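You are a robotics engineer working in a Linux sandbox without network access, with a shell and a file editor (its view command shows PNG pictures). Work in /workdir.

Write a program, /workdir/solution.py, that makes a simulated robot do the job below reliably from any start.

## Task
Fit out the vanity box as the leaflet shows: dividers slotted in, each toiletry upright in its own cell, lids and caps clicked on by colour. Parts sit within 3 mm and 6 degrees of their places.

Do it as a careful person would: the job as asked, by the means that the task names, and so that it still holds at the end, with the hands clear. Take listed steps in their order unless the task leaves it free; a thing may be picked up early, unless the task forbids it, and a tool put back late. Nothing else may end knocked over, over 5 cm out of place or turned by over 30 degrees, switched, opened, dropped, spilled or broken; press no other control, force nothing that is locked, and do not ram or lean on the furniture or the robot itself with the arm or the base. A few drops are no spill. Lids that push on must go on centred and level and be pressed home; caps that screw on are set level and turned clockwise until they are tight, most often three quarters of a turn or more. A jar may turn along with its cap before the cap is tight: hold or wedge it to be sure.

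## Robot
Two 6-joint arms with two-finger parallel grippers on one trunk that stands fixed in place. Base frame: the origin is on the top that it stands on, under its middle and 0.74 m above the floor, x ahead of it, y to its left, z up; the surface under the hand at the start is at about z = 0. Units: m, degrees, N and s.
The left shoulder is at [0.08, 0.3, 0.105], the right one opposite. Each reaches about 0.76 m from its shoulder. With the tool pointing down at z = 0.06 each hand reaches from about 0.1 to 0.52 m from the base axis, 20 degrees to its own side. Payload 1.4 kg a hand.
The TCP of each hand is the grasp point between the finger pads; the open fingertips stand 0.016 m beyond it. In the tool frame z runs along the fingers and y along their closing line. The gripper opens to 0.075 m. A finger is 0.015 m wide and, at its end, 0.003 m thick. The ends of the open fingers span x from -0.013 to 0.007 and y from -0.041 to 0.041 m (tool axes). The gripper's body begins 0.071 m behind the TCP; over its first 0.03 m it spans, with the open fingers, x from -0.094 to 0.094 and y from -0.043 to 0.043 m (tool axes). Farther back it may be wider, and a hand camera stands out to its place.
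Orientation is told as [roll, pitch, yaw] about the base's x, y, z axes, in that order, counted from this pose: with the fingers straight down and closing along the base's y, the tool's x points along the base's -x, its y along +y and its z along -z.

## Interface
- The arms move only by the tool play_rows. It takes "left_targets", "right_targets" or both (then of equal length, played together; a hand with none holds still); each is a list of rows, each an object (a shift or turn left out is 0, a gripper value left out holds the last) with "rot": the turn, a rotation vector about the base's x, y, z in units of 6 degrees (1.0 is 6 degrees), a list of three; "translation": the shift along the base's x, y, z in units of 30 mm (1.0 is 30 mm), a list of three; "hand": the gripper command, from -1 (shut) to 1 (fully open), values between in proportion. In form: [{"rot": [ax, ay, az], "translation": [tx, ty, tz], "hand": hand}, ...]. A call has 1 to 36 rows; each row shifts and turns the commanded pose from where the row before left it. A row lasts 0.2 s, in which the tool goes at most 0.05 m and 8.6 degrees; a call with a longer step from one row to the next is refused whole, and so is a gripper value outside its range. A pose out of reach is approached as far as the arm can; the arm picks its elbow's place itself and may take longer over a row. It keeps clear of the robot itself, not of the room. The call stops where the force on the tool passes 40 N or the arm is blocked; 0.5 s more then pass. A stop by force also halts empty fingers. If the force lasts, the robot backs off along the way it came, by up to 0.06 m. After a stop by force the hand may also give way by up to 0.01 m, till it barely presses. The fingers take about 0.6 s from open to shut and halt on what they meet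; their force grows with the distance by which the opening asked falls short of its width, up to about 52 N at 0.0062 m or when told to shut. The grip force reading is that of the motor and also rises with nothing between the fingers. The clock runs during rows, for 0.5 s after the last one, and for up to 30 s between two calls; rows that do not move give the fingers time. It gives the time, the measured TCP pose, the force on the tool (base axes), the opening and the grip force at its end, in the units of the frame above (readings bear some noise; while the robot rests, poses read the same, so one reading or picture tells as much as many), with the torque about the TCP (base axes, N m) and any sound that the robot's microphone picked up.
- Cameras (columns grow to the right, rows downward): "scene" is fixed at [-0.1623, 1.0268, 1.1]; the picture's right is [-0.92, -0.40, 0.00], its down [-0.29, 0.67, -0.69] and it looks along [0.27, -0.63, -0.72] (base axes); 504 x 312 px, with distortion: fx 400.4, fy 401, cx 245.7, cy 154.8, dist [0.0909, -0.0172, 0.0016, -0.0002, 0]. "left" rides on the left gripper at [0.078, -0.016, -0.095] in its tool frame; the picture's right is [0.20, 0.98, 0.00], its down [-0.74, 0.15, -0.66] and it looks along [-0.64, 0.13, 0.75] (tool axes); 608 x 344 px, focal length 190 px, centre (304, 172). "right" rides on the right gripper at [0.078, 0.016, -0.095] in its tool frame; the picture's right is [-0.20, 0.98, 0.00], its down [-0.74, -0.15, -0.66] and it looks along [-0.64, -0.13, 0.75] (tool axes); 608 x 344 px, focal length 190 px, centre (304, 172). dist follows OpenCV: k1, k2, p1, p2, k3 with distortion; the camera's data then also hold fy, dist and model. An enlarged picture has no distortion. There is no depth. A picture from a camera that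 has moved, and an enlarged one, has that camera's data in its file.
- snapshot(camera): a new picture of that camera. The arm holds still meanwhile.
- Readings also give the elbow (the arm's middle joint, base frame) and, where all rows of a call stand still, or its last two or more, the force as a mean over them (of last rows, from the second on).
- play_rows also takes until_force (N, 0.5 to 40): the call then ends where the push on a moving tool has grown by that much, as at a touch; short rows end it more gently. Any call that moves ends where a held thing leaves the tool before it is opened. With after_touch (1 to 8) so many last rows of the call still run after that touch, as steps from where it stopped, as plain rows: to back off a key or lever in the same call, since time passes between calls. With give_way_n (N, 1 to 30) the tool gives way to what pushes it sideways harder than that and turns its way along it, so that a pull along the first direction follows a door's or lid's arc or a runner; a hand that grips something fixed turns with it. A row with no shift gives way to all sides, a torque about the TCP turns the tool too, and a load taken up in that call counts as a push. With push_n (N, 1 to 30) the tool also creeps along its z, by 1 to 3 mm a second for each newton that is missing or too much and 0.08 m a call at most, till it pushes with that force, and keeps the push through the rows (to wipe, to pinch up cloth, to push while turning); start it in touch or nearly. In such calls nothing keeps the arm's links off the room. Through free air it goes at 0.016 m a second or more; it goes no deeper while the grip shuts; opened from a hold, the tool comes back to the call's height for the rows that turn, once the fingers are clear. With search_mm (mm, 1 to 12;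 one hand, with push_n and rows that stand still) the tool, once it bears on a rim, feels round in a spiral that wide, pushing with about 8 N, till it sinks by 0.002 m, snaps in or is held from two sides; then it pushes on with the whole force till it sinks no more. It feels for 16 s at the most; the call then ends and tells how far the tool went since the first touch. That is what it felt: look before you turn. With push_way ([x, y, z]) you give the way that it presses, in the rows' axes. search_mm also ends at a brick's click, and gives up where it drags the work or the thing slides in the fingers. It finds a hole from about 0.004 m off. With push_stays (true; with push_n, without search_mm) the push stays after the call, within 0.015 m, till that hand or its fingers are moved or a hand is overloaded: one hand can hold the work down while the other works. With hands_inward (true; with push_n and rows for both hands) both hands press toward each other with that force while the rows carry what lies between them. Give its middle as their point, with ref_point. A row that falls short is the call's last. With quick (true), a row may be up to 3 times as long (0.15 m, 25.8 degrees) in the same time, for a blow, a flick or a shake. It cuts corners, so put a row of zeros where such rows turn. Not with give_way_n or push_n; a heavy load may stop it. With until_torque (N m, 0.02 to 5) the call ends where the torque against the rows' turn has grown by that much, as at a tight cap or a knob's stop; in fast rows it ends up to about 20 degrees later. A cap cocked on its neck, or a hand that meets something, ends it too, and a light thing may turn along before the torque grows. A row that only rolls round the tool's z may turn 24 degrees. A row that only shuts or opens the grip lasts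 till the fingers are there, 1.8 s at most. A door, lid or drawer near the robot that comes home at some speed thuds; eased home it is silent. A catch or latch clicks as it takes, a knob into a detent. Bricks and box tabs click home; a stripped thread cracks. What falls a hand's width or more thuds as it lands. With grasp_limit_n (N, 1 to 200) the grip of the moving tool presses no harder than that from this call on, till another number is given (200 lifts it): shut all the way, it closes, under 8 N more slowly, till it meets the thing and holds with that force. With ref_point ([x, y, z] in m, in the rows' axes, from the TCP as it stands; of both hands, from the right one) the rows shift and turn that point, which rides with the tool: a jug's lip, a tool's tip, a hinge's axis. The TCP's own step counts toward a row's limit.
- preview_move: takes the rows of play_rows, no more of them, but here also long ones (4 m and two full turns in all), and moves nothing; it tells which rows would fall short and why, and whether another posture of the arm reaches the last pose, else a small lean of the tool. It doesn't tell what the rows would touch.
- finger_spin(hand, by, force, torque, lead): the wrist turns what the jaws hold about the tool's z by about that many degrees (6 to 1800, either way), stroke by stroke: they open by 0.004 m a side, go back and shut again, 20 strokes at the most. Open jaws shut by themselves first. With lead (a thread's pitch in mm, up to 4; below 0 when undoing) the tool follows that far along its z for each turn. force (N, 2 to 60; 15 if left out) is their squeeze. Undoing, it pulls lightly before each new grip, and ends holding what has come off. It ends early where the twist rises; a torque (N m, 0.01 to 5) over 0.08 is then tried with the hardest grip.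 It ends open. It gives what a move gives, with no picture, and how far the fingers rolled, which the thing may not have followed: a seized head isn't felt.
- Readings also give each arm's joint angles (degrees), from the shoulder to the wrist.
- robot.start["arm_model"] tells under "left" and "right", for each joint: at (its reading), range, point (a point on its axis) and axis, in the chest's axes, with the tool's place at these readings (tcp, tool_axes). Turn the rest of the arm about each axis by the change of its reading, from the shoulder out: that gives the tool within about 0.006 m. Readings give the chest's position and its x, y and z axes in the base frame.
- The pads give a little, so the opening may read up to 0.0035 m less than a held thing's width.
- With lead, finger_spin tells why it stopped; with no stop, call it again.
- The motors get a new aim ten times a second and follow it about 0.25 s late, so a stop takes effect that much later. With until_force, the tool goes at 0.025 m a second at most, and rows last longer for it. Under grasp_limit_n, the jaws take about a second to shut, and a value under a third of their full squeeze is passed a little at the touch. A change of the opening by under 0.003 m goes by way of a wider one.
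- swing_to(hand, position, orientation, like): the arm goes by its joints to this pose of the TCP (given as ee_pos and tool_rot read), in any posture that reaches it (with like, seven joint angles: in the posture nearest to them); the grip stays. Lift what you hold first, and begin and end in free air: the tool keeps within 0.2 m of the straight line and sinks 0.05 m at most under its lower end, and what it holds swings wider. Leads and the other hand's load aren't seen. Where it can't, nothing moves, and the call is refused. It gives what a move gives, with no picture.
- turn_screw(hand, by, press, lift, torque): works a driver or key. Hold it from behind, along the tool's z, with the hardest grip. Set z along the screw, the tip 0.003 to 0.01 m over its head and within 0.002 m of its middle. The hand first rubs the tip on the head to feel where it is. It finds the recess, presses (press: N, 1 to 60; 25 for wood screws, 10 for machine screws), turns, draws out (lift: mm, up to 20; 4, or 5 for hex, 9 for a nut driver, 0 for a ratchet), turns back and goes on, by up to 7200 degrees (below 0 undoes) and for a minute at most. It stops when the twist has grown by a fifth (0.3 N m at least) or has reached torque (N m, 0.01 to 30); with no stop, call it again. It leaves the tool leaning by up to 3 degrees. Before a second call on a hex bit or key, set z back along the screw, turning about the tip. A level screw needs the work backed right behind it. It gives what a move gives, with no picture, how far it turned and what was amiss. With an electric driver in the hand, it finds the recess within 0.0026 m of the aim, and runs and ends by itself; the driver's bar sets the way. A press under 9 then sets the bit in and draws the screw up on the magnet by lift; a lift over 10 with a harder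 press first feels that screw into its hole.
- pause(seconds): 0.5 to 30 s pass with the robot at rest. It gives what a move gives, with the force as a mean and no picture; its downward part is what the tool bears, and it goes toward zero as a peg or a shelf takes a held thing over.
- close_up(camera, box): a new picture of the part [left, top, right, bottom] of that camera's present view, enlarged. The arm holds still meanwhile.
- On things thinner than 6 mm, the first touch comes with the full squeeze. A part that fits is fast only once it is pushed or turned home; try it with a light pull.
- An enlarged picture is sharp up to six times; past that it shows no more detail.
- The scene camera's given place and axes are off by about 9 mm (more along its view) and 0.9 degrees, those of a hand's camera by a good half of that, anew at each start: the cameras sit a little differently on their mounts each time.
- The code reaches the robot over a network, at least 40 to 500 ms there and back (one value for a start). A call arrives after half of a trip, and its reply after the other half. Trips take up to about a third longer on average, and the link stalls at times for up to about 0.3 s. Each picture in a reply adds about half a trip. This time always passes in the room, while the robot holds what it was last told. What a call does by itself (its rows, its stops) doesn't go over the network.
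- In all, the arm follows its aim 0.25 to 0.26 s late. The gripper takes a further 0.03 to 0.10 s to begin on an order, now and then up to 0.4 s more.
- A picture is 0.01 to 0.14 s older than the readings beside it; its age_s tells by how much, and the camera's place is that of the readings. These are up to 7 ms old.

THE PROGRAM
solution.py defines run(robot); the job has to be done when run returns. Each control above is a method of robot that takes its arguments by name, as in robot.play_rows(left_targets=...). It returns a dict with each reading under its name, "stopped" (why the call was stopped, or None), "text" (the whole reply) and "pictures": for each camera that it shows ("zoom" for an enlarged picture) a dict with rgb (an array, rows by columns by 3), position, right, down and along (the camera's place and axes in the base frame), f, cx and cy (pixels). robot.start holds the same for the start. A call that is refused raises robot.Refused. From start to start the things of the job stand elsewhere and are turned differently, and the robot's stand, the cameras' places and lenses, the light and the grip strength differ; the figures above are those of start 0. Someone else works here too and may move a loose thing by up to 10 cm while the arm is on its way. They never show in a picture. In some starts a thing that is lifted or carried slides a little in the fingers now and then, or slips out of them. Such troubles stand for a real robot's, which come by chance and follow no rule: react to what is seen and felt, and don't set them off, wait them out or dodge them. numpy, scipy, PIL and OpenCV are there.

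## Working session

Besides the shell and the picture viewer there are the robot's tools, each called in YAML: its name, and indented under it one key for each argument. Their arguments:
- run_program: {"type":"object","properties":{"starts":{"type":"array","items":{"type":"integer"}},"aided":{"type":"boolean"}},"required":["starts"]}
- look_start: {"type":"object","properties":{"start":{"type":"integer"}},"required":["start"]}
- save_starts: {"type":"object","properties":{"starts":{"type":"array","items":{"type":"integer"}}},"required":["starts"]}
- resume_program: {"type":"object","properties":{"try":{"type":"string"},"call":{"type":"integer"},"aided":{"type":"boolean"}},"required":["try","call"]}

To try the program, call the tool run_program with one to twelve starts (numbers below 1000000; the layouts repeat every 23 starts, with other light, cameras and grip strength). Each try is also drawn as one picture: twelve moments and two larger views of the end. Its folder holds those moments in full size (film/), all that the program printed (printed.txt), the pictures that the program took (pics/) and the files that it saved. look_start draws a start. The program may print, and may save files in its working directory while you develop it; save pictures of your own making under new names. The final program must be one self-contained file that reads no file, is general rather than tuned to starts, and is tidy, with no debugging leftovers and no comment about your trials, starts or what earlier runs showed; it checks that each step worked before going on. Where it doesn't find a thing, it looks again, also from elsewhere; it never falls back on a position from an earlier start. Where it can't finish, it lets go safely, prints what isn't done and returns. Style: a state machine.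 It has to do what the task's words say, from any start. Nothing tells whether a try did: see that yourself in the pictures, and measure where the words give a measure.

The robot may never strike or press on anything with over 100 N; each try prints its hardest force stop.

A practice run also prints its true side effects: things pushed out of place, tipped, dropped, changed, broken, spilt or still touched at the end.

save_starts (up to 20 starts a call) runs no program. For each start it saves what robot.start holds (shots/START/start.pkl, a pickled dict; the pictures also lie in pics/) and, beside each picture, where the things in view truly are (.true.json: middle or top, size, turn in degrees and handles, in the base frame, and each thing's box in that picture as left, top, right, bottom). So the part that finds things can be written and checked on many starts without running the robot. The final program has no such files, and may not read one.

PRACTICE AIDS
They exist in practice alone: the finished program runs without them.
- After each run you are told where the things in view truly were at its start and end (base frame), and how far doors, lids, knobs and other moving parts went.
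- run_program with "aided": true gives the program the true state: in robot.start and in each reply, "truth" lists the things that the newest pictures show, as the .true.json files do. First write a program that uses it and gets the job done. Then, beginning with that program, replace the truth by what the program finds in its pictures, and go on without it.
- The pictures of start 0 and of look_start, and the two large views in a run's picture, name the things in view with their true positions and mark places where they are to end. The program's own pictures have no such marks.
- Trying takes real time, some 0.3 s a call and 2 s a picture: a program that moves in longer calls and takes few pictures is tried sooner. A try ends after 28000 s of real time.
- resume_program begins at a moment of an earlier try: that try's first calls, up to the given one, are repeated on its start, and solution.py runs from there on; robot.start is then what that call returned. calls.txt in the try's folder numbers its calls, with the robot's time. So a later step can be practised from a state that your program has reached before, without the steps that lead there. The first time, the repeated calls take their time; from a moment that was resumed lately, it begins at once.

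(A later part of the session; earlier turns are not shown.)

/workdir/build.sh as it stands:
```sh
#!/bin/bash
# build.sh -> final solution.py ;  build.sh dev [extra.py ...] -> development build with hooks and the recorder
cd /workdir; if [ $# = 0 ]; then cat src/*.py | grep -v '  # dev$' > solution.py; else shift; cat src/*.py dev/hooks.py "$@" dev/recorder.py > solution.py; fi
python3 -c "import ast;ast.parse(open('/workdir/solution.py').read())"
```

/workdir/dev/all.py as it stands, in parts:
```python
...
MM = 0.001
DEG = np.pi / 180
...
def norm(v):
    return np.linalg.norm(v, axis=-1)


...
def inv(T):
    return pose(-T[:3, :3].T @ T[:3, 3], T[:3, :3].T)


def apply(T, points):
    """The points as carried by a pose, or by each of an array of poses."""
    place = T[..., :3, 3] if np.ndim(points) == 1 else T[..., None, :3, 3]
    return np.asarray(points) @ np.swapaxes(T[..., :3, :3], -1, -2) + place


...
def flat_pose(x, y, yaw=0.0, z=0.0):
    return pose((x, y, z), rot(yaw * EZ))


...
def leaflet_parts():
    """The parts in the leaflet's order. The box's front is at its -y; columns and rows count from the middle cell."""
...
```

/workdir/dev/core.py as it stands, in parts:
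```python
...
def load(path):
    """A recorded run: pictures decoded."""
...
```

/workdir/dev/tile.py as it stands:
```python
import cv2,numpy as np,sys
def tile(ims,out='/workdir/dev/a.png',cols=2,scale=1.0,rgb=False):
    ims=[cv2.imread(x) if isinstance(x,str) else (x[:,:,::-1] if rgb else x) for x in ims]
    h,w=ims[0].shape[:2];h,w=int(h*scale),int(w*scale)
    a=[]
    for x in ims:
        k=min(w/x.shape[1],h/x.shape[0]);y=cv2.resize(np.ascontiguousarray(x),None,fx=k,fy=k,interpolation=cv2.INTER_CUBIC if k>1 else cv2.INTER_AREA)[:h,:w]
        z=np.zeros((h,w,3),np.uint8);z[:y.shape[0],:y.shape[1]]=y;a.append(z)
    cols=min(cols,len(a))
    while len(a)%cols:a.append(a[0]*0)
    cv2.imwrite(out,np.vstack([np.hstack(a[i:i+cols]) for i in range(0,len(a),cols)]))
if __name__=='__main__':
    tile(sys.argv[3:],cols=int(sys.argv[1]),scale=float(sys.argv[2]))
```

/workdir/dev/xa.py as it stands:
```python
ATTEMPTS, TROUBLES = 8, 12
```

```bash
cd /workdir && cat > dev/score.py <<'E'
"""score.py RUNGLOB: true end errors of an aided dev run, from the last truth of each thing."""
from core import *
for path in sorted(sum([glob.glob('/workdir/runs/'+a) for a in sys.argv[1:]],[])):
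    D=pickle.load(open(path+'/log.pkl','rb'));last={}
    for n,k,r,_ in D['log']:
        if isinstance(r,str) or not r.get('truth'): continue
        tr=r['truth'];tr=tr['things'] if isinstance(tr,dict) else tr
        for t in tr: last[t['name']]=t
    b=last['vanity box'];B=flat_pose(*b['centre'][:2],b['yaw']*DEG);out=[]
    for p in leaflet_parts()[4:]:
        t=last.get(p.name)
        if not t: out.append(p.name+'?');continue
        want=apply((p.host.home@p.home) if p.host else p.home,p.middle);e=(apply(inv(B),np.array(t['centre']))-want)/MM
        out.append(f"{p.name.split()[0][:4]}{p.name.split()[-1][0]} {norm(e[:2]):.1f}"+(f"/z{e[2]:.0f}" if abs(e[2])>1.2 else '')+(f"/t{t['tilt']}" if t.get('tilt') else ''))
    print(path[-11:],' '.join(out))
E
cd dev && python3 score.py '031*'; cd ..; ./build.sh dev dev/xa.py; rm -rf src_037; cp -r src src_037
```

```text
031_start62 roseb 1.5 hairb 0.8 talct 0.4 hairc 0.8 rosec 1.5 cottt 0.6 sandc 1.0 hennc 1.5 coldp 0.8 balmp 0.2 facep 1.8 coldl 311.6/z-48 balm lid? face clay lid?
031_start63 roseb 2.8 hairb 0.6 talct 0.6 hairc 0.6 rosec 2.8 cottt 0.8 sandc 1.0 hennc 1.5 coldp 1.7 balmp 1.0 facep 1.0 cold cream lid? balm lid? face clay lid?
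031_start64 roseb 1.0 hairb 1.6 talct 1.3 hairc 1.6 rosec 1.0 cottt 0.6 sandc 1.4 hennc 1.9 coldp 0.3 balmp 0.2 facep 1.3 coldl 264.2/z-56 balm lid? face clay lid?
031_start65 roseb 0.6 hairb 0.3 talct 1.8 hairc 0.3 rosec 0.6 cottt 2.0 sandc 0.0 hennc 0.3 coldp 0.8 balmp 1.3 facep 1.0 cold cream lid? balm lid? face clay lid?
031_start66 roseb 1.0 hairb 5.1 talct 1.0 hairc 5.1 rosec 1.0 cottt 1.0 sandc 1.0 hennc 2.2 coldp 1.0 balmp 1.0 facep 0.0 cold cream lid? balm lid? face clay lid?
031_start67 roseb 0.3 hairb 1.1 talct 1.0 hairc 1.1 rosec 0.3 cottt 1.9 sandc 0.0 hennc 0.4 coldp 1.0 balmp 0.1 facep 2.3 coldl 154.3/z-56 balml 359.9/z-56 face clay lid?
031_start68 roseb 0.9 hairb 1.1 talct 0.9 hairc 1.1 rosec 0.9 cottt 0.4 sandc 2.0 hennc 1.1 coldp 1.5 balmp 0.9 facep 0.5 cold cream lid? balm lid? face clay lid?
031_start69 roseb 1.1 hairb 0.9 talct 2.3 hairc 0.9 rosec 1.1 cottt 0.7 sandc 1.0 hennc 1.7 coldp 1.0 balmp 1.0 facep 0.4 coldl 340.2/z-56 balm lid? face clay lid?
```

run_program:
  starts: [70,71,72,73,74,75,76,77]
  aided: true

```text
start 70: the program ran to its end; ended at 1377 s after 1058 calls; force stops 0; side effects: none; picture: runs/037_start70/film.png
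truly, at the start (base frame, m): vanity box middle [0.294, -0.012, 0.023], turned -93.0 degrees; long divider middle [0.163, 0.285, 0.025], turned -90.0 degrees; short divider middle [0.263, 0.285, 0.025], turned -90.0 degrees; long divider middle [0.213, 0.285, 0.025], turned -90.0 degrees; short divider middle [0.313, 0.285, 0.025], turned -90.0 degrees; rose water bottle middle [0.125, 0.492, 0.042], turned 111.0 degrees; hair oil bottle middle [0.356, 0.376, 0.055], turned 111.0 degrees; talc tin middle [0.098, 0.102, 0.051], turned -125.0 degrees; cotton bud tub middle [0.437, -0.11, 0.04], turned 9.0 degrees; sandal soap carton middle [0.476, -0.298, 0.037], turned -101.0 degrees; henna carton middle [0.377, -0.226, 0.046], turned 70.0 degrees; cold cream pot middle [0.076, -0.068, 0.028], turned 92.0 degrees; balm pot middle [0.063, -0.465, 0.028], turned 111.0 degrees; face clay pot middle [0.564, -0.356, 0.028], turned 74.0 degrees; rose water cap middle [0.268, -0.412, 0.018], turned -54.0 degrees; hair oil cap middle [0.224, -0.251, 0.018], turned -36.0 degrees
truly, at the end (base frame, m): vanity box middle [0.294, -0.012, 0.023], turned -93.0 degrees; long divider middle [0.323, -0.013, 0.027], turned -93.0 degrees; short divider middle [0.296, 0.02, 0.027], turned -3.0 degrees; long divider middle [0.266, -0.01, 0.027], turned -93.0 degrees; short divider middle [0.293, -0.043, 0.027], turned -3.0 degrees; rose water bottle middle [0.354, 0.049, 0.052], turned 59.0 degrees; hair oil bottle middle [0.351, -0.014, 0.057], turned 19.0 degrees; talc tin middle [0.349, -0.078, 0.061], turned -76.0 degrees; cotton bud tub middle [0.297, 0.051, 0.05], turned -98.0 degrees; sandal soap carton middle [0.294, -0.011, 0.043], turned -93.0 degrees; henna carton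 middle [0.291, -0.074, 0.048], turned 86.0 degrees; cold cream pot middle [0.241, 0.055, 0.038], turned 40.0 degrees; balm pot middle [0.238, -0.009, 0.038], turned 31.0 degrees; face clay pot middle [0.235, -0.072, 0.038], turned 103.0 degrees; rose water cap middle [0.354, 0.049, 0.092], turned 177.0 degrees; hair oil cap middle [0.351, -0.014, 0.102], turned -153.0 degrees
slot_in, long divider: it sticks in its slots
slot_in, long divider: it sticks in its slots
approach, talc tin: no clear way
The vanity box is fitted out.
calls 1058 pics 264 real 2067 cpu 226 MB 462

start 71: the program ran to its end; ended at 1327 s after 1000 calls; force stops 0; side effects: none; picture: runs/037_start71/film.png
truly, at the start (base frame, m): vanity box middle [0.307, 0.123, 0.023], turned -93.0 degrees; long divider middle [0.197, 0.416, 0.025], turned -85.0 degrees; short divider middle [0.297, 0.424, 0.025], turned -85.0 degrees; long divider middle [0.247, 0.42, 0.025], turned -85.0 degrees; short divider middle [0.347, 0.428, 0.025], turned -85.0 degrees; rose water bottle middle [0.403, 0.641, 0.021], turned -178.0 degrees; hair oil bottle middle [0.449, 0.31, 0.055], turned 97.0 degrees; talc tin middle [0.478, 0.192, 0.051], turned 107.0 degrees; cotton bud tub middle [0.382, -0.14, 0.048], turned -106.0 degrees; sandal soap carton middle [0.359, -0.394, 0.033], turned -108.0 degrees; henna carton middle [0.246, -0.166, 0.046], turned -91.0 degrees; cold cream pot middle [0.086, 0.088, 0.028], turned 92.0 degrees; balm pot middle [0.465, -0.263, 0.036], turned 27.0 degrees; face clay pot middle [0.451, -0.384, 0.028], turned 29.0 degrees; rose water cap middle [0.319, -0.226, 0.018], turned -19.0 degrees; hair oil cap middle [0.283, -0.105, 0.018], turned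 -4.0 degrees
truly, at the end (base frame, m): vanity box middle [0.307, 0.123, 0.023], turned -93.0 degrees; long divider middle [0.335, 0.121, 0.027], turned 87.0 degrees; short divider middle [0.309, 0.155, 0.027], turned 176.0 degrees; long divider middle [0.278, 0.125, 0.027], turned 87.0 degrees; short divider middle [0.305, 0.092, 0.027], turned 177.0 degrees; rose water bottle middle [0.367, 0.183, 0.052], turned 28.0 degrees; hair oil bottle middle [0.363, 0.12, 0.057], turned 10.0 degrees; talc tin middle [0.36, 0.056, 0.061], turned 50.0 degrees; cotton bud tub middle [0.311, 0.187, 0.05], turned -22.0 degrees; sandal soap carton middle [0.307, 0.122, 0.043], turned 87.0 degrees; henna carton middle [0.302, 0.061, 0.048], turned -93.0 degrees; cold cream pot middle [0.254, 0.19, 0.038], turned -36.0 degrees; balm pot middle [0.249, 0.127, 0.038], turned -53.0 degrees; face clay pot middle [0.247, 0.064, 0.038], turned 129.0 degrees; rose water cap middle [0.367, 0.183, 0.092], turned 17.0 degrees; hair oil cap middle [0.363, 0.12, 0.102], turned 26.0 degrees
approach, rose water bottle: no clear way
approach, balm lid: no clear way
The vanity box is fitted out.
calls 1000 pics 243 real 1961 cpu 237 MB 478

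start 72: the program ran to its end; ended at 1182 s after 917 calls; force stops 0; side effects: none; picture: runs/037_start72/film.png
truly, at the start (base frame, m): vanity box middle [0.317, 0.007, 0.023], turned 96.0 degrees; long divider middle [0.163, 0.285, 0.025], turned -90.0 degrees; short divider middle [0.263, 0.285, 0.025], turned -90.0 degrees; long divider middle [0.213, 0.285, 0.025], turned -90.0 degrees; short divider middle [0.313, 0.285, 0.025], turned -90.0 degrees; rose water bottle middle [0.434, 0.505, 0.042], turned -82.0 degrees; hair oil bottle middle [0.415, 0.169, 0.055], turned -44.0 degrees; talc tin middle [0.508, 0.411, 0.051], turned 159.0 degrees; cotton bud tub middle [0.392, -0.396, 0.048], turned -164.0 degrees; sandal soap carton middle [0.247, -0.16, 0.038], turned 171.0 degrees; henna carton middle [0.254, -0.35, 0.046], turned 128.0 degrees; cold cream pot middle [0.141, -0.007, 0.028], turned 69.0 degrees; balm pot middle [0.045, -0.45, 0.028], turned 104.0 degrees; face clay pot middle [0.47, -0.322, 0.032], turned 84.0 degrees; rose water cap middle [0.278, -0.46, 0.014], turned -143.0 degrees; hair oil cap middle [0.25, -0.264, 0.018], turned -109.0 degrees
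truly, at the end (base frame, m): vanity box middle [0.317, 0.007, 0.023], turned 96.0 degrees; long divider middle [0.288, 0.003, 0.027], turned -84.0 degrees; short divider middle [0.32, -0.024, 0.027], turned 6.0 degrees; long divider middle [0.345, 0.01, 0.027], turned -84.0 degrees; short divider middle [0.313, 0.038, 0.027], turned 6.0 degrees; rose water bottle middle [0.267, -0.062, 0.052], turned -105.0 degrees; hair oil bottle middle [0.26, 0.0, 0.057], turned -48.0 degrees; talc tin middle [0.254, 0.062, 0.061], turned 61.0 degrees; cotton bud tub middle [0.323, -0.056, 0.05], turned -44.0 degrees; sandal soap carton middle [0.316, 0.007, 0.043], turned 97.0 degrees; henna carton middle [0.308, 0.069, 0.048], turned 96.0 degrees; cold cream pot middle [0.38, -0.05, 0.038], turned 22.0 degrees; balm pot middle [0.373, 0.013, 0.038], turned -85.0 degrees; face clay pot middle [0.367, 0.076, 0.038], turned 105.0 degrees; rose water cap middle [0.267, -0.062, 0.092], turned 100.0 degrees; hair oil cap middle [0.26, 0.0, 0.102], turned -116.0 degrees
The vanity box is fitted out.
calls 917 pics 241 real 1845 cpu 247 MB 465

start 73: the program ran to its end; ended at 1438 s after 982 calls; force stops 0; side effects: none; picture: runs/037_start73/film.png
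truly, at the start (base frame, m): vanity box middle [0.398, 0.124, 0.023], turned -88.0 degrees; long divider middle [0.213, 0.435, 0.025], turned -90.0 degrees; short divider middle [0.313, 0.435, 0.025], turned -90.0 degrees; long divider middle [0.263, 0.435, 0.025], turned -90.0 degrees; short divider middle [0.363, 0.435, 0.025], turned -90.0 degrees; rose water bottle middle [0.312, 0.253, 0.043], turned 179.0 degrees; hair oil bottle middle [0.433, 0.49, 0.055], turned -108.0 degrees; talc tin middle [0.589, 0.395, 0.051], turned 12.0 degrees; cotton bud tub middle [0.307, -0.1, 0.048], turned -172.0 degrees; sandal soap carton middle [0.496, -0.16, 0.041], turned 134.0 degrees; henna carton middle [0.473, -0.084, 0.046], turned -68.0 degrees; cold cream pot middle [0.123, 0.083, 0.028], turned 68.0 degrees; balm pot middle [0.365, -0.332, 0.028], turned 57.0 degrees; face clay pot middle [0.372, -0.181, 0.036], turned -172.0 degrees; rose water cap middle [0.304, -0.311, 0.013], turned -15.0 degrees; hair oil cap middle [0.296, -0.193, 0.018], turned 39.0 degrees
truly, at the end (base frame, m): vanity box middle [0.398, 0.123, 0.023], turned -88.0 degrees; long divider middle [0.426, 0.124, 0.027], turned 92.0 degrees; short divider middle [0.397, 0.155, 0.027], turned -178.0 degrees; long divider middle [0.369, 0.122, 0.027], turned 92.0 degrees; short divider middle [0.399, 0.092, 0.027], turned -178.0 degrees; rose water bottle middle [0.453, 0.189, 0.052], turned -61.0 degrees; hair oil bottle middle [0.454, 0.125, 0.057], turned -162.0 degrees; talc tin middle [0.459, 0.063, 0.061], turned -36.0 degrees; cotton bud tub middle [0.396, 0.187, 0.05], turned -119.0 degrees; sandal soap carton middle [0.398, 0.123, 0.043], turned -89.0 degrees; henna carton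 middle [0.398, 0.061, 0.048], turned -88.0 degrees; cold cream pot middle [0.338, 0.185, 0.038], turned 2.0 degrees; balm pot middle [0.341, 0.122, 0.038], turned 58.0 degrees; face clay pot middle [0.344, 0.058, 0.038], turned 75.0 degrees; rose water cap middle [0.453, 0.189, 0.092], turned 91.0 degrees; hair oil cap middle [0.454, 0.125, 0.102], turned -45.0 degrees
   [523] stopped: stopped in row 3 (right hand): the arm was blocked; the commanded pose is now the measured one
put_on, rose water cap: stopped in row 3 (right hand): the arm was blocked; the commanded pose is now the measured one
approach, sandal soap carton: its pose is unclear
approach, cold cream lid: no clear way
approach, cold cream lid: no clear way
approach, cold cream lid: no clear way
The vanity box is fitted out.
calls 982 pics 245 real 2145 cpu 224 MB 453

start 74: the program ran to its end; ended at 1945 s after 1243 calls; force stops 0; side effects: none; picture: runs/037_start74/film.png
truly, at the start (base frame, m): vanity box middle [0.302, -0.001, 0.023], turned 107.0 degrees; long divider middle [0.163, 0.285, 0.025], turned -90.0 degrees; short divider middle [0.263, 0.285, 0.025], turned -90.0 degrees; long divider middle [0.213, 0.285, 0.025], turned -90.0 degrees; short divider middle [0.313, 0.285, 0.025], turned -90.0 degrees; rose water bottle middle [0.412, 0.476, 0.042], turned 162.0 degrees; hair oil bottle middle [0.535, 0.397, 0.021], turned 91.0 degrees; talc tin middle [0.289, 0.417, 0.059], turned -15.0 degrees; cotton bud tub middle [0.53, -0.309, 0.022], turned 93.0 degrees; sandal soap carton middle [0.377, -0.271, 0.041], turned -170.0 degrees; henna carton middle [0.512, -0.382, 0.022], turned 120.0 degrees; cold cream pot middle [0.268, -0.203, 0.036],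 turned 143.0 degrees; balm pot middle [0.39, -0.128, 0.021], turned 4.0 degrees; face clay pot middle [0.316, -0.473, 0.031], turned 79.0 degrees; rose water cap middle [0.259, -0.46, 0.014], turned -106.0 degrees; hair oil cap middle [0.261, -0.313, 0.018], turned -176.0 degrees
truly, at the end (base frame, m): vanity box middle [0.302, -0.001, 0.023], turned 107.0 degrees; long divider middle [0.274, -0.009, 0.027], turned -73.0 degrees; short divider middle [0.311, -0.031, 0.027], turned -163.0 degrees; long divider middle [0.329, 0.008, 0.027], turned -73.0 degrees; short divider middle [0.292, 0.03, 0.027], turned -163.0 degrees; rose water bottle middle [0.266, -0.079, 0.052], turned 66.0 degrees; hair oil bottle middle [0.247, -0.019, 0.057], turned 155.0 degrees; talc tin middle [0.229, 0.042, 0.061], turned -119.0 degrees; cotton bud tub middle [0.319, -0.061, 0.05], turned 50.0 degrees; sandal soap carton middle [0.301, -0.001, 0.043], turned -74.0 degrees; henna carton middle [0.282, 0.06, 0.048], turned -72.0 degrees; cold cream pot middle [0.375, -0.044, 0.038], turned 91.0 degrees; balm pot middle [0.356, 0.016, 0.038], turned -121.0 degrees; face clay pot middle [0.337, 0.077, 0.038], turned -176.0 degrees; rose water cap middle [0.266, -0.079, 0.092], turned -27.0 degrees; hair oil cap middle [0.247, -0.019, 0.102], turned -153.0 degrees
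approach, hair oil bottle: no clear way
The vanity box is fitted out.
calls 1243 pics 290 real 2880 cpu 447 MB 505

start 75: the program ran to its end; ended at 1284 s after 963 calls; force stops 0; side effects: none; picture: runs/037_start75/film.png
truly, at the start (base frame, m): vanity box middle [0.384, -0.078, 0.023], turned 4.0 degrees; long divider middle [0.19, 0.226, 0.025], turned -88.0 degrees; short divider middle [0.29, 0.229, 0.025], turned -88.0 degrees; long divider middle [0.24, 0.228, 0.025], turned -88.0 degrees; short divider middle [0.34, 0.231, 0.025], turned -88.0 degrees; rose water bottle middle [0.398, 0.304, 0.05], turned -45.0 degrees; hair oil bottle middle [0.358, 0.044, 0.047], turned 58.0 degrees; talc tin middle [0.213, -0.082, 0.051], turned 0.0 degrees; cotton bud tub middle [0.369, -0.493, 0.048], turned -29.0 degrees; sandal soap carton middle [0.376, -0.282, 0.041], turned 90.0 degrees; henna carton middle [0.556, -0.575, 0.038], turned -85.0 degrees; cold cream pot middle [0.374, -0.4, 0.036], turned 31.0 degrees; balm pot middle [0.222, -0.34, 0.036], turned 70.0 degrees; face clay pot middle [0.102, -0.505, 0.028], turned -93.0 degrees; rose water cap middle [0.26, -0.465, 0.018], turned -149.0 degrees; hair oil cap middle [0.318, -0.331, 0.018], turned 130.0 degrees
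truly, at the end (base frame, m): vanity box middle [0.384, -0.078, 0.023], turned 4.0 degrees; long divider middle [0.383, -0.049, 0.027], turned 3.0 degrees; short divider middle [0.353, -0.08, 0.027], turned -87.0 degrees; long divider middle [0.386, -0.106, 0.027], turned 3.0 degrees; short divider middle [0.416, -0.076, 0.027], turned -87.0 degrees; rose water bottle middle [0.319, -0.026, 0.052], turned -161.0 degrees; hair oil bottle middle [0.381, -0.021, 0.057], turned -96.0 degrees; talc tin middle [0.445, -0.017, 0.061], turned -7.0 degrees; cotton bud tub middle [0.322, -0.083, 0.05], turned -163.0 degrees; sandal soap carton middle [0.384, -0.077, 0.043], turned 3.0 degrees; henna carton middle [0.447, -0.075, 0.048], turned 3.0 degrees; cold cream pot middle [0.324, -0.138, 0.038], turned -96.0 degrees; balm pot middle [0.388, -0.135, 0.038], turned 53.0 degrees; face clay pot middle [0.451, -0.131, 0.038], turned 46.0 degrees; rose water cap middle [0.319, -0.026, 0.092], turned 146.0 degrees; hair oil cap middle [0.381, -0.021, 0.102], turned 48.0 degrees
The vanity box is fitted out.
calls 963 pics 245 real 2018 cpu 250 MB 461

start 76: the program ran to its end; ended at 1912 s after 1128 calls; force stops 0; side effects: none; picture: runs/037_start76/film.png
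truly, at the start (base frame, m): vanity box middle [0.364, 0.069, 0.023], turned 161.0 degrees; long divider middle [0.194, 0.379, 0.025], turned -90.0 degrees; short divider middle [0.294, 0.379, 0.025], turned -90.0 degrees; long divider middle [0.244, 0.379, 0.025], turned -90.0 degrees; short divider middle [0.344, 0.38, 0.025], turned -90.0 degrees; rose water bottle middle [0.328, 0.248, 0.05], turned -166.0 degrees; hair oil bottle middle [0.435, 0.482, 0.055], turned -128.0 degrees; talc tin middle [0.45, 0.368, 0.059], turned 44.0 degrees; cotton bud tub middle [0.567, -0.273, 0.022], turned -85.0 degrees; sandal soap carton middle [0.371, -0.17, 0.041], turned 58.0 degrees; henna carton middle [0.212, -0.444, 0.038], turned -42.0 degrees; cold cream pot middle [0.389, -0.38, 0.028], turned 88.0 degrees; balm pot middle [0.383, -0.275, 0.036], turned -14.0 degrees; face clay pot middle [0.303, -0.383, 0.028], turned 31.0 degrees; rose water cap middle [0.283, -0.282, 0.018], turned 127.0 degrees; hair oil cap middle [0.263, -0.235, 0.018], turned -96.0 degrees
truly, at the end (base frame, m): vanity box middle [0.364, 0.069, 0.023], turned 161.0 degrees; long divider middle [0.355, 0.042, 0.027], turned 161.0 degrees; short divider middle [0.394, 0.059, 0.027], turned 71.0 degrees; long divider middle [0.373, 0.096, 0.027], turned 161.0 degrees; short divider middle [0.334, 0.079, 0.027], turned 71.0 degrees; rose water bottle middle [0.404, -0.006, 0.052], turned 176.0 degrees; hair oil bottle middle [0.346, 0.016, 0.057], turned -178.0 degrees; talc tin middle [0.287, 0.036, 0.061], turned 25.0 degrees; cotton bud tub middle [0.425, 0.049, 0.05], turned 153.0 degrees; sandal soap carton middle [0.364, 0.069, 0.043], turned 161.0 degrees; henna carton middle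 [0.304, 0.09, 0.048], turned 161.0 degrees; cold cream pot middle [0.442, 0.102, 0.038], turned -94.0 degrees; balm pot middle [0.383, 0.123, 0.038], turned -35.0 degrees; face clay pot middle [0.324, 0.143, 0.038], turned 65.0 degrees; rose water cap middle [0.404, -0.006, 0.092], turned -57.0 degrees; hair oil cap middle [0.346, 0.016, 0.102], turned 76.0 degrees
approach, henna carton: there is no room for the hand
approach, face clay lid: no clear way
approach, face clay lid: no clear way
The vanity box is fitted out.
calls 1128 pics 273 real 2717 cpu 345 MB 462

start 77: the program ran to its end; ended at 1671 s after 1013 calls; force stops 0; side effects: none; picture: runs/037_start77/film.png
truly, at the start (base frame, m): vanity box middle [0.377, 0.012, 0.023], turned -87.0 degrees; long divider middle [0.209, 0.346, 0.025], turned -89.0 degrees; short divider middle [0.309, 0.348, 0.025], turned -89.0 degrees; long divider middle [0.259, 0.347, 0.025], turned -89.0 degrees; short divider middle [0.359, 0.349, 0.025], turned -89.0 degrees; rose water bottle middle [0.12, 0.413, 0.021], turned -88.0 degrees; hair oil bottle middle [0.354, 0.155, 0.038], turned -10.0 degrees; talc tin middle [0.14, 0.063, 0.051], turned -89.0 degrees; cotton bud tub middle [0.464, -0.206, 0.048], turned -54.0 degrees; sandal soap carton middle [0.446, -0.452, 0.033], turned -160.0 degrees; henna carton middle [0.298, -0.322, 0.046], turned -87.0 degrees; cold cream pot middle [0.523, -0.288, 0.032], turned -88.0 degrees; balm pot middle [0.093, -0.019, 0.028], turned 175.0 degrees; face clay pot middle [0.39, -0.151, 0.036], turned 169.0 degrees; rose water cap middle [0.299, -0.424, 0.01], turned -64.0 degrees; hair oil cap middle [0.32, -0.262, 0.018], turned -69.0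 degrees
truly, at the end (base frame, m): vanity box middle [0.377, 0.012, 0.023], turned -87.0 degrees; long divider middle [0.406, 0.014, 0.027], turned 93.0 degrees; short divider middle [0.375, 0.044, 0.027], turned -177.0 degrees; long divider middle [0.349, 0.011, 0.027], turned 93.0 degrees; short divider middle [0.379, -0.019, 0.027], turned -177.0 degrees; rose water bottle middle [0.432, 0.078, 0.052], turned -118.0 degrees; hair oil bottle middle [0.434, 0.015, 0.057], turned 171.0 degrees; talc tin middle [0.437, -0.047, 0.061], turned -150.0 degrees; cotton bud tub middle [0.375, 0.076, 0.05], turned -23.0 degrees; sandal soap carton middle [0.377, 0.012, 0.043], turned -87.0 degrees; henna carton middle [0.379, -0.051, 0.048], turned -87.0 degrees; cold cream pot middle [0.317, 0.072, 0.038], turned -58.0 degrees; balm pot middle [0.321, 0.009, 0.038], turned 23.0 degrees; face clay pot middle [0.324, -0.054, 0.038], turned 33.0 degrees; rose water cap middle [0.432, 0.078, 0.092], turned -58.0 degrees; hair oil cap middle [0.434, 0.015, 0.102], turned -20.0 degrees
The vanity box is fitted out.
calls 1013 pics 251 real 2383 cpu 235 MB 479
```

```bash
cd /workdir/dev; python3 score.py '037*' | sed 's/coldl.*//; s/cold cream lid.*//'; python3 y5.py '037*'; cd ..; for d in runs/037*; do echo $d; grep -E "TROUBLE|second look|SHORT|review.*False|check False" $d/say.txt | cut -c1-150; done
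```

```text
037_start70 roseb 1.1 hairb 1.0 talct 1.4 hairc 1.0 rosec 1.1 cottt 0.3 sandc 1.0 hennc 1.0 coldp 1.3 balmp 0.9 facep 1.2 
037_start71 roseb 0.2 hairb 0.9 talct 1.3 hairc 0.9 rosec 0.2 cottt 1.3 sandc 1.0 hennc 1.9 coldp 1.3 balmp 1.5 facep 1.0 
037_start72 roseb 0.4 hairb 1.1 talct 1.7 hairc 1.1 rosec 0.4 cottt 0.7 sandc 1.0 hennc 2.5 coldp 0.4 balmp 0.7 facep 0.4 
037_start73 roseb 1.1 hairb 1.0 talct 2.1 hairc 1.0 rosec 1.1 cottt 1.1 sandc 0.0 hennc 2.4 coldp 1.3 balmp 1.0 facep 0.8 
037_start74 roseb 1.1 hairb 1.4 talct 0.6 hairc 1.4 rosec 1.1 cottt 1.4 sandc 1.0 hennc 1.8 coldp 0.6 balmp 0.6 facep 1.5 
037_start75 roseb 1.9 hairb 1.0 talct 2.1 hairc 1.0 rosec 1.9 cottt 1.0 sandc 1.0 hennc 1.4 coldp 1.7 balmp 0.1 facep 0.6 
037_start76 roseb 1.2 hairb 1.1 talct 1.2 hairc 1.1 rosec 1.2 cottt 1.5 sandc 0.0 hennc 0.7 coldp 0.4 balmp 0.5 facep 1.1 
037_start77 roseb 1.4 hairb 0.1 talct 1.0 hairc 0.1 rosec 1.4 cottt 1.7 sandc 0.0 hennc 1.3 coldp 0.2 balmp 0.9 facep 0.6 
037_start70
037_start71
037_start72
037_start73
037_start74
   256 -> 257 grasp short divider | talc tin [6. 0. 0.] tilt 0 open
037_start75
037_start76
   98 -> 99 grasp long divider | rose water bottle [-2.  1.  0.] tilt 0 open
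   98 -> 99 grasp long divider | hair oil bottle [-2.  0.  0.] tilt 0 open
   98 -> 99 grasp long divider | talc tin [-2.  0.  0.] tilt 0 open
037_start77
runs/037_start70
[129] TROUBLE it sticks in its slots
[216] TROUBLE it sticks in its slots
[443] TROUBLE no clear way
[723] second look henna carton True [-1.1  1.3 -0.9  0.2 -0.2 -0.6] TRUE [-0.9 -0.7 -0. ]
runs/037_start71
[335] TROUBLE no clear way
[439] second look hair oil bottle True [-1.1  0.2  0.2  0.  -0.2  0. ] TRUE [ 0.1 -1.9 -0. ]
[858] TROUBLE no clear way
runs/037_start72
runs/037_start73
[523] TROUBLE stopped in row 3 (right hand): the arm was blocked; the commanded pose is now the measured one
[583] TROUBLE its pose is unclear
[788] TROUBLE no clear way
[791] TROUBLE no clear way
[791] TROUBLE no clear way
runs/037_start74
[342] TROUBLE no clear way
[915] check False [ 1.6 -1.3 -0.3  0.1 -0.4  0. ] TRUE [-1.1 -0.6  0.5]
[933] second look face clay pot True [ 0.8 -1.4  0.9  0.4 -0.1  0. ] TRUE [-1.1 -0.6  0.5]
[1106] check False [ 0.2 -2.3  0.7 -0.1 -0.1  0. ] TRUE [-0.6  1.3 -1.8]
[1123] second look face clay pot True [ 1.2 -3.8  0.6 -1.4 -1.2  0. ] TRUE [-0.6  1.3 -1.8]
[1166] check False [-1.5 -2.6  0.5 -0.4 -0.2  0. ] TRUE [-1.2  2.6 -1.8]
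[1183] second look face clay pot True [-1.5 -2.   0.7  0.3 -0.1 -0. ] TRUE [-1.2  2.6 -1.8]
runs/037_start75
[963] second look henna carton True [ 0.5 -1.7 -1.2 -0.7 -0.2 -0.5] TRUE [ 0.1 -1.4  0. ]
runs/037_start76
[348] second look rose water bottle True [-1.4 -0.7  0.4  0.  -0.2  0. ] TRUE [ 0.8  0.9 -0. ]
[651] TROUBLE there is no room for the hand
[804] check False [-0.8 -2.3  0.1  0.2 -0.   0. ] TRUE [-0.1  2.   0.5]
[821] second look balm pot True [-1.3 -2.   0.5  0.  -0.  -0. ] TRUE [-0.1  2.   0.5]
[1011] TROUBLE no clear way
[1013] TROUBLE no clear way
runs/037_start77
[698] check False [ 1.7  1.1  0.3  0.1 -0.1  0. ] TRUE [-1.   1.3  0.5]
[715] second look cold cream pot True [ 1.3  1.2  0.8  0.3  0.1 -0. ] TRUE [-1.   1.3  0.5]
```

View /workdir/runs/037_start74/film.png

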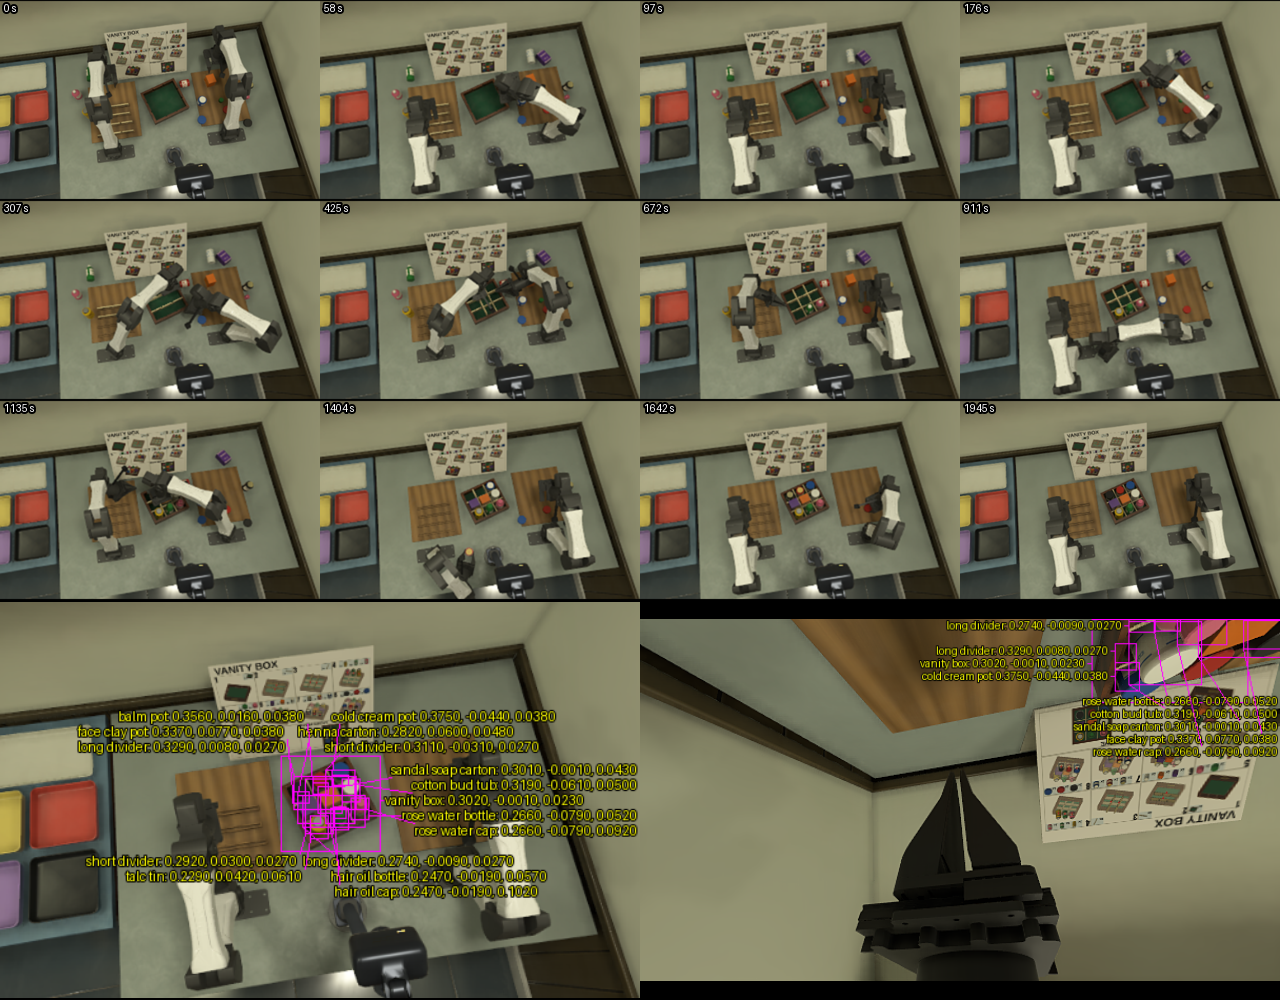

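```bash
cd /workdir && wc -l src/*.py && cat build.sh && ls runs | tail -12 && free -m
```

```text
   116 src/a_geometry.py
    57 src/b_paints.py
   196 src/c_solids.py
   202 src/d_shapes.py
   236 src/e_view.py
    93 src/f_kinematics.py
   352 src/g_arm.py
   111 src/h_search.py
   222 src/i_paths.py
    91 src/j_calibration.py
   316 src/k_room.py
   152 src/l_grasps.py
   215 src/m_rig.py
   508 src/n_job.py
  2867 total
#!/bin/bash
# build.sh -> final solution.py ;  build.sh dev [extra.py ...] -> development build with hooks and the recorder
cd /workdir; if [ $# = 0 ]; then cat src/*.py | grep -v '  # dev$' > solution.py; else shift; cat src/*.py dev/hooks.py "$@" dev/recorder.py > solution.py; fi
python3 -c "import ast;ast.parse(open('/workdir/solution.py').read())"
033_start66
034_start66
035_start66
036_start66
037_start70
037_start71
037_start72
037_start73
037_start74
037_start75
037_start76
037_start77
               total        used        free      shared  buff/cache   available
Mem:            3984         378        3393          13         468        3606
Swap:              0           0           0
```

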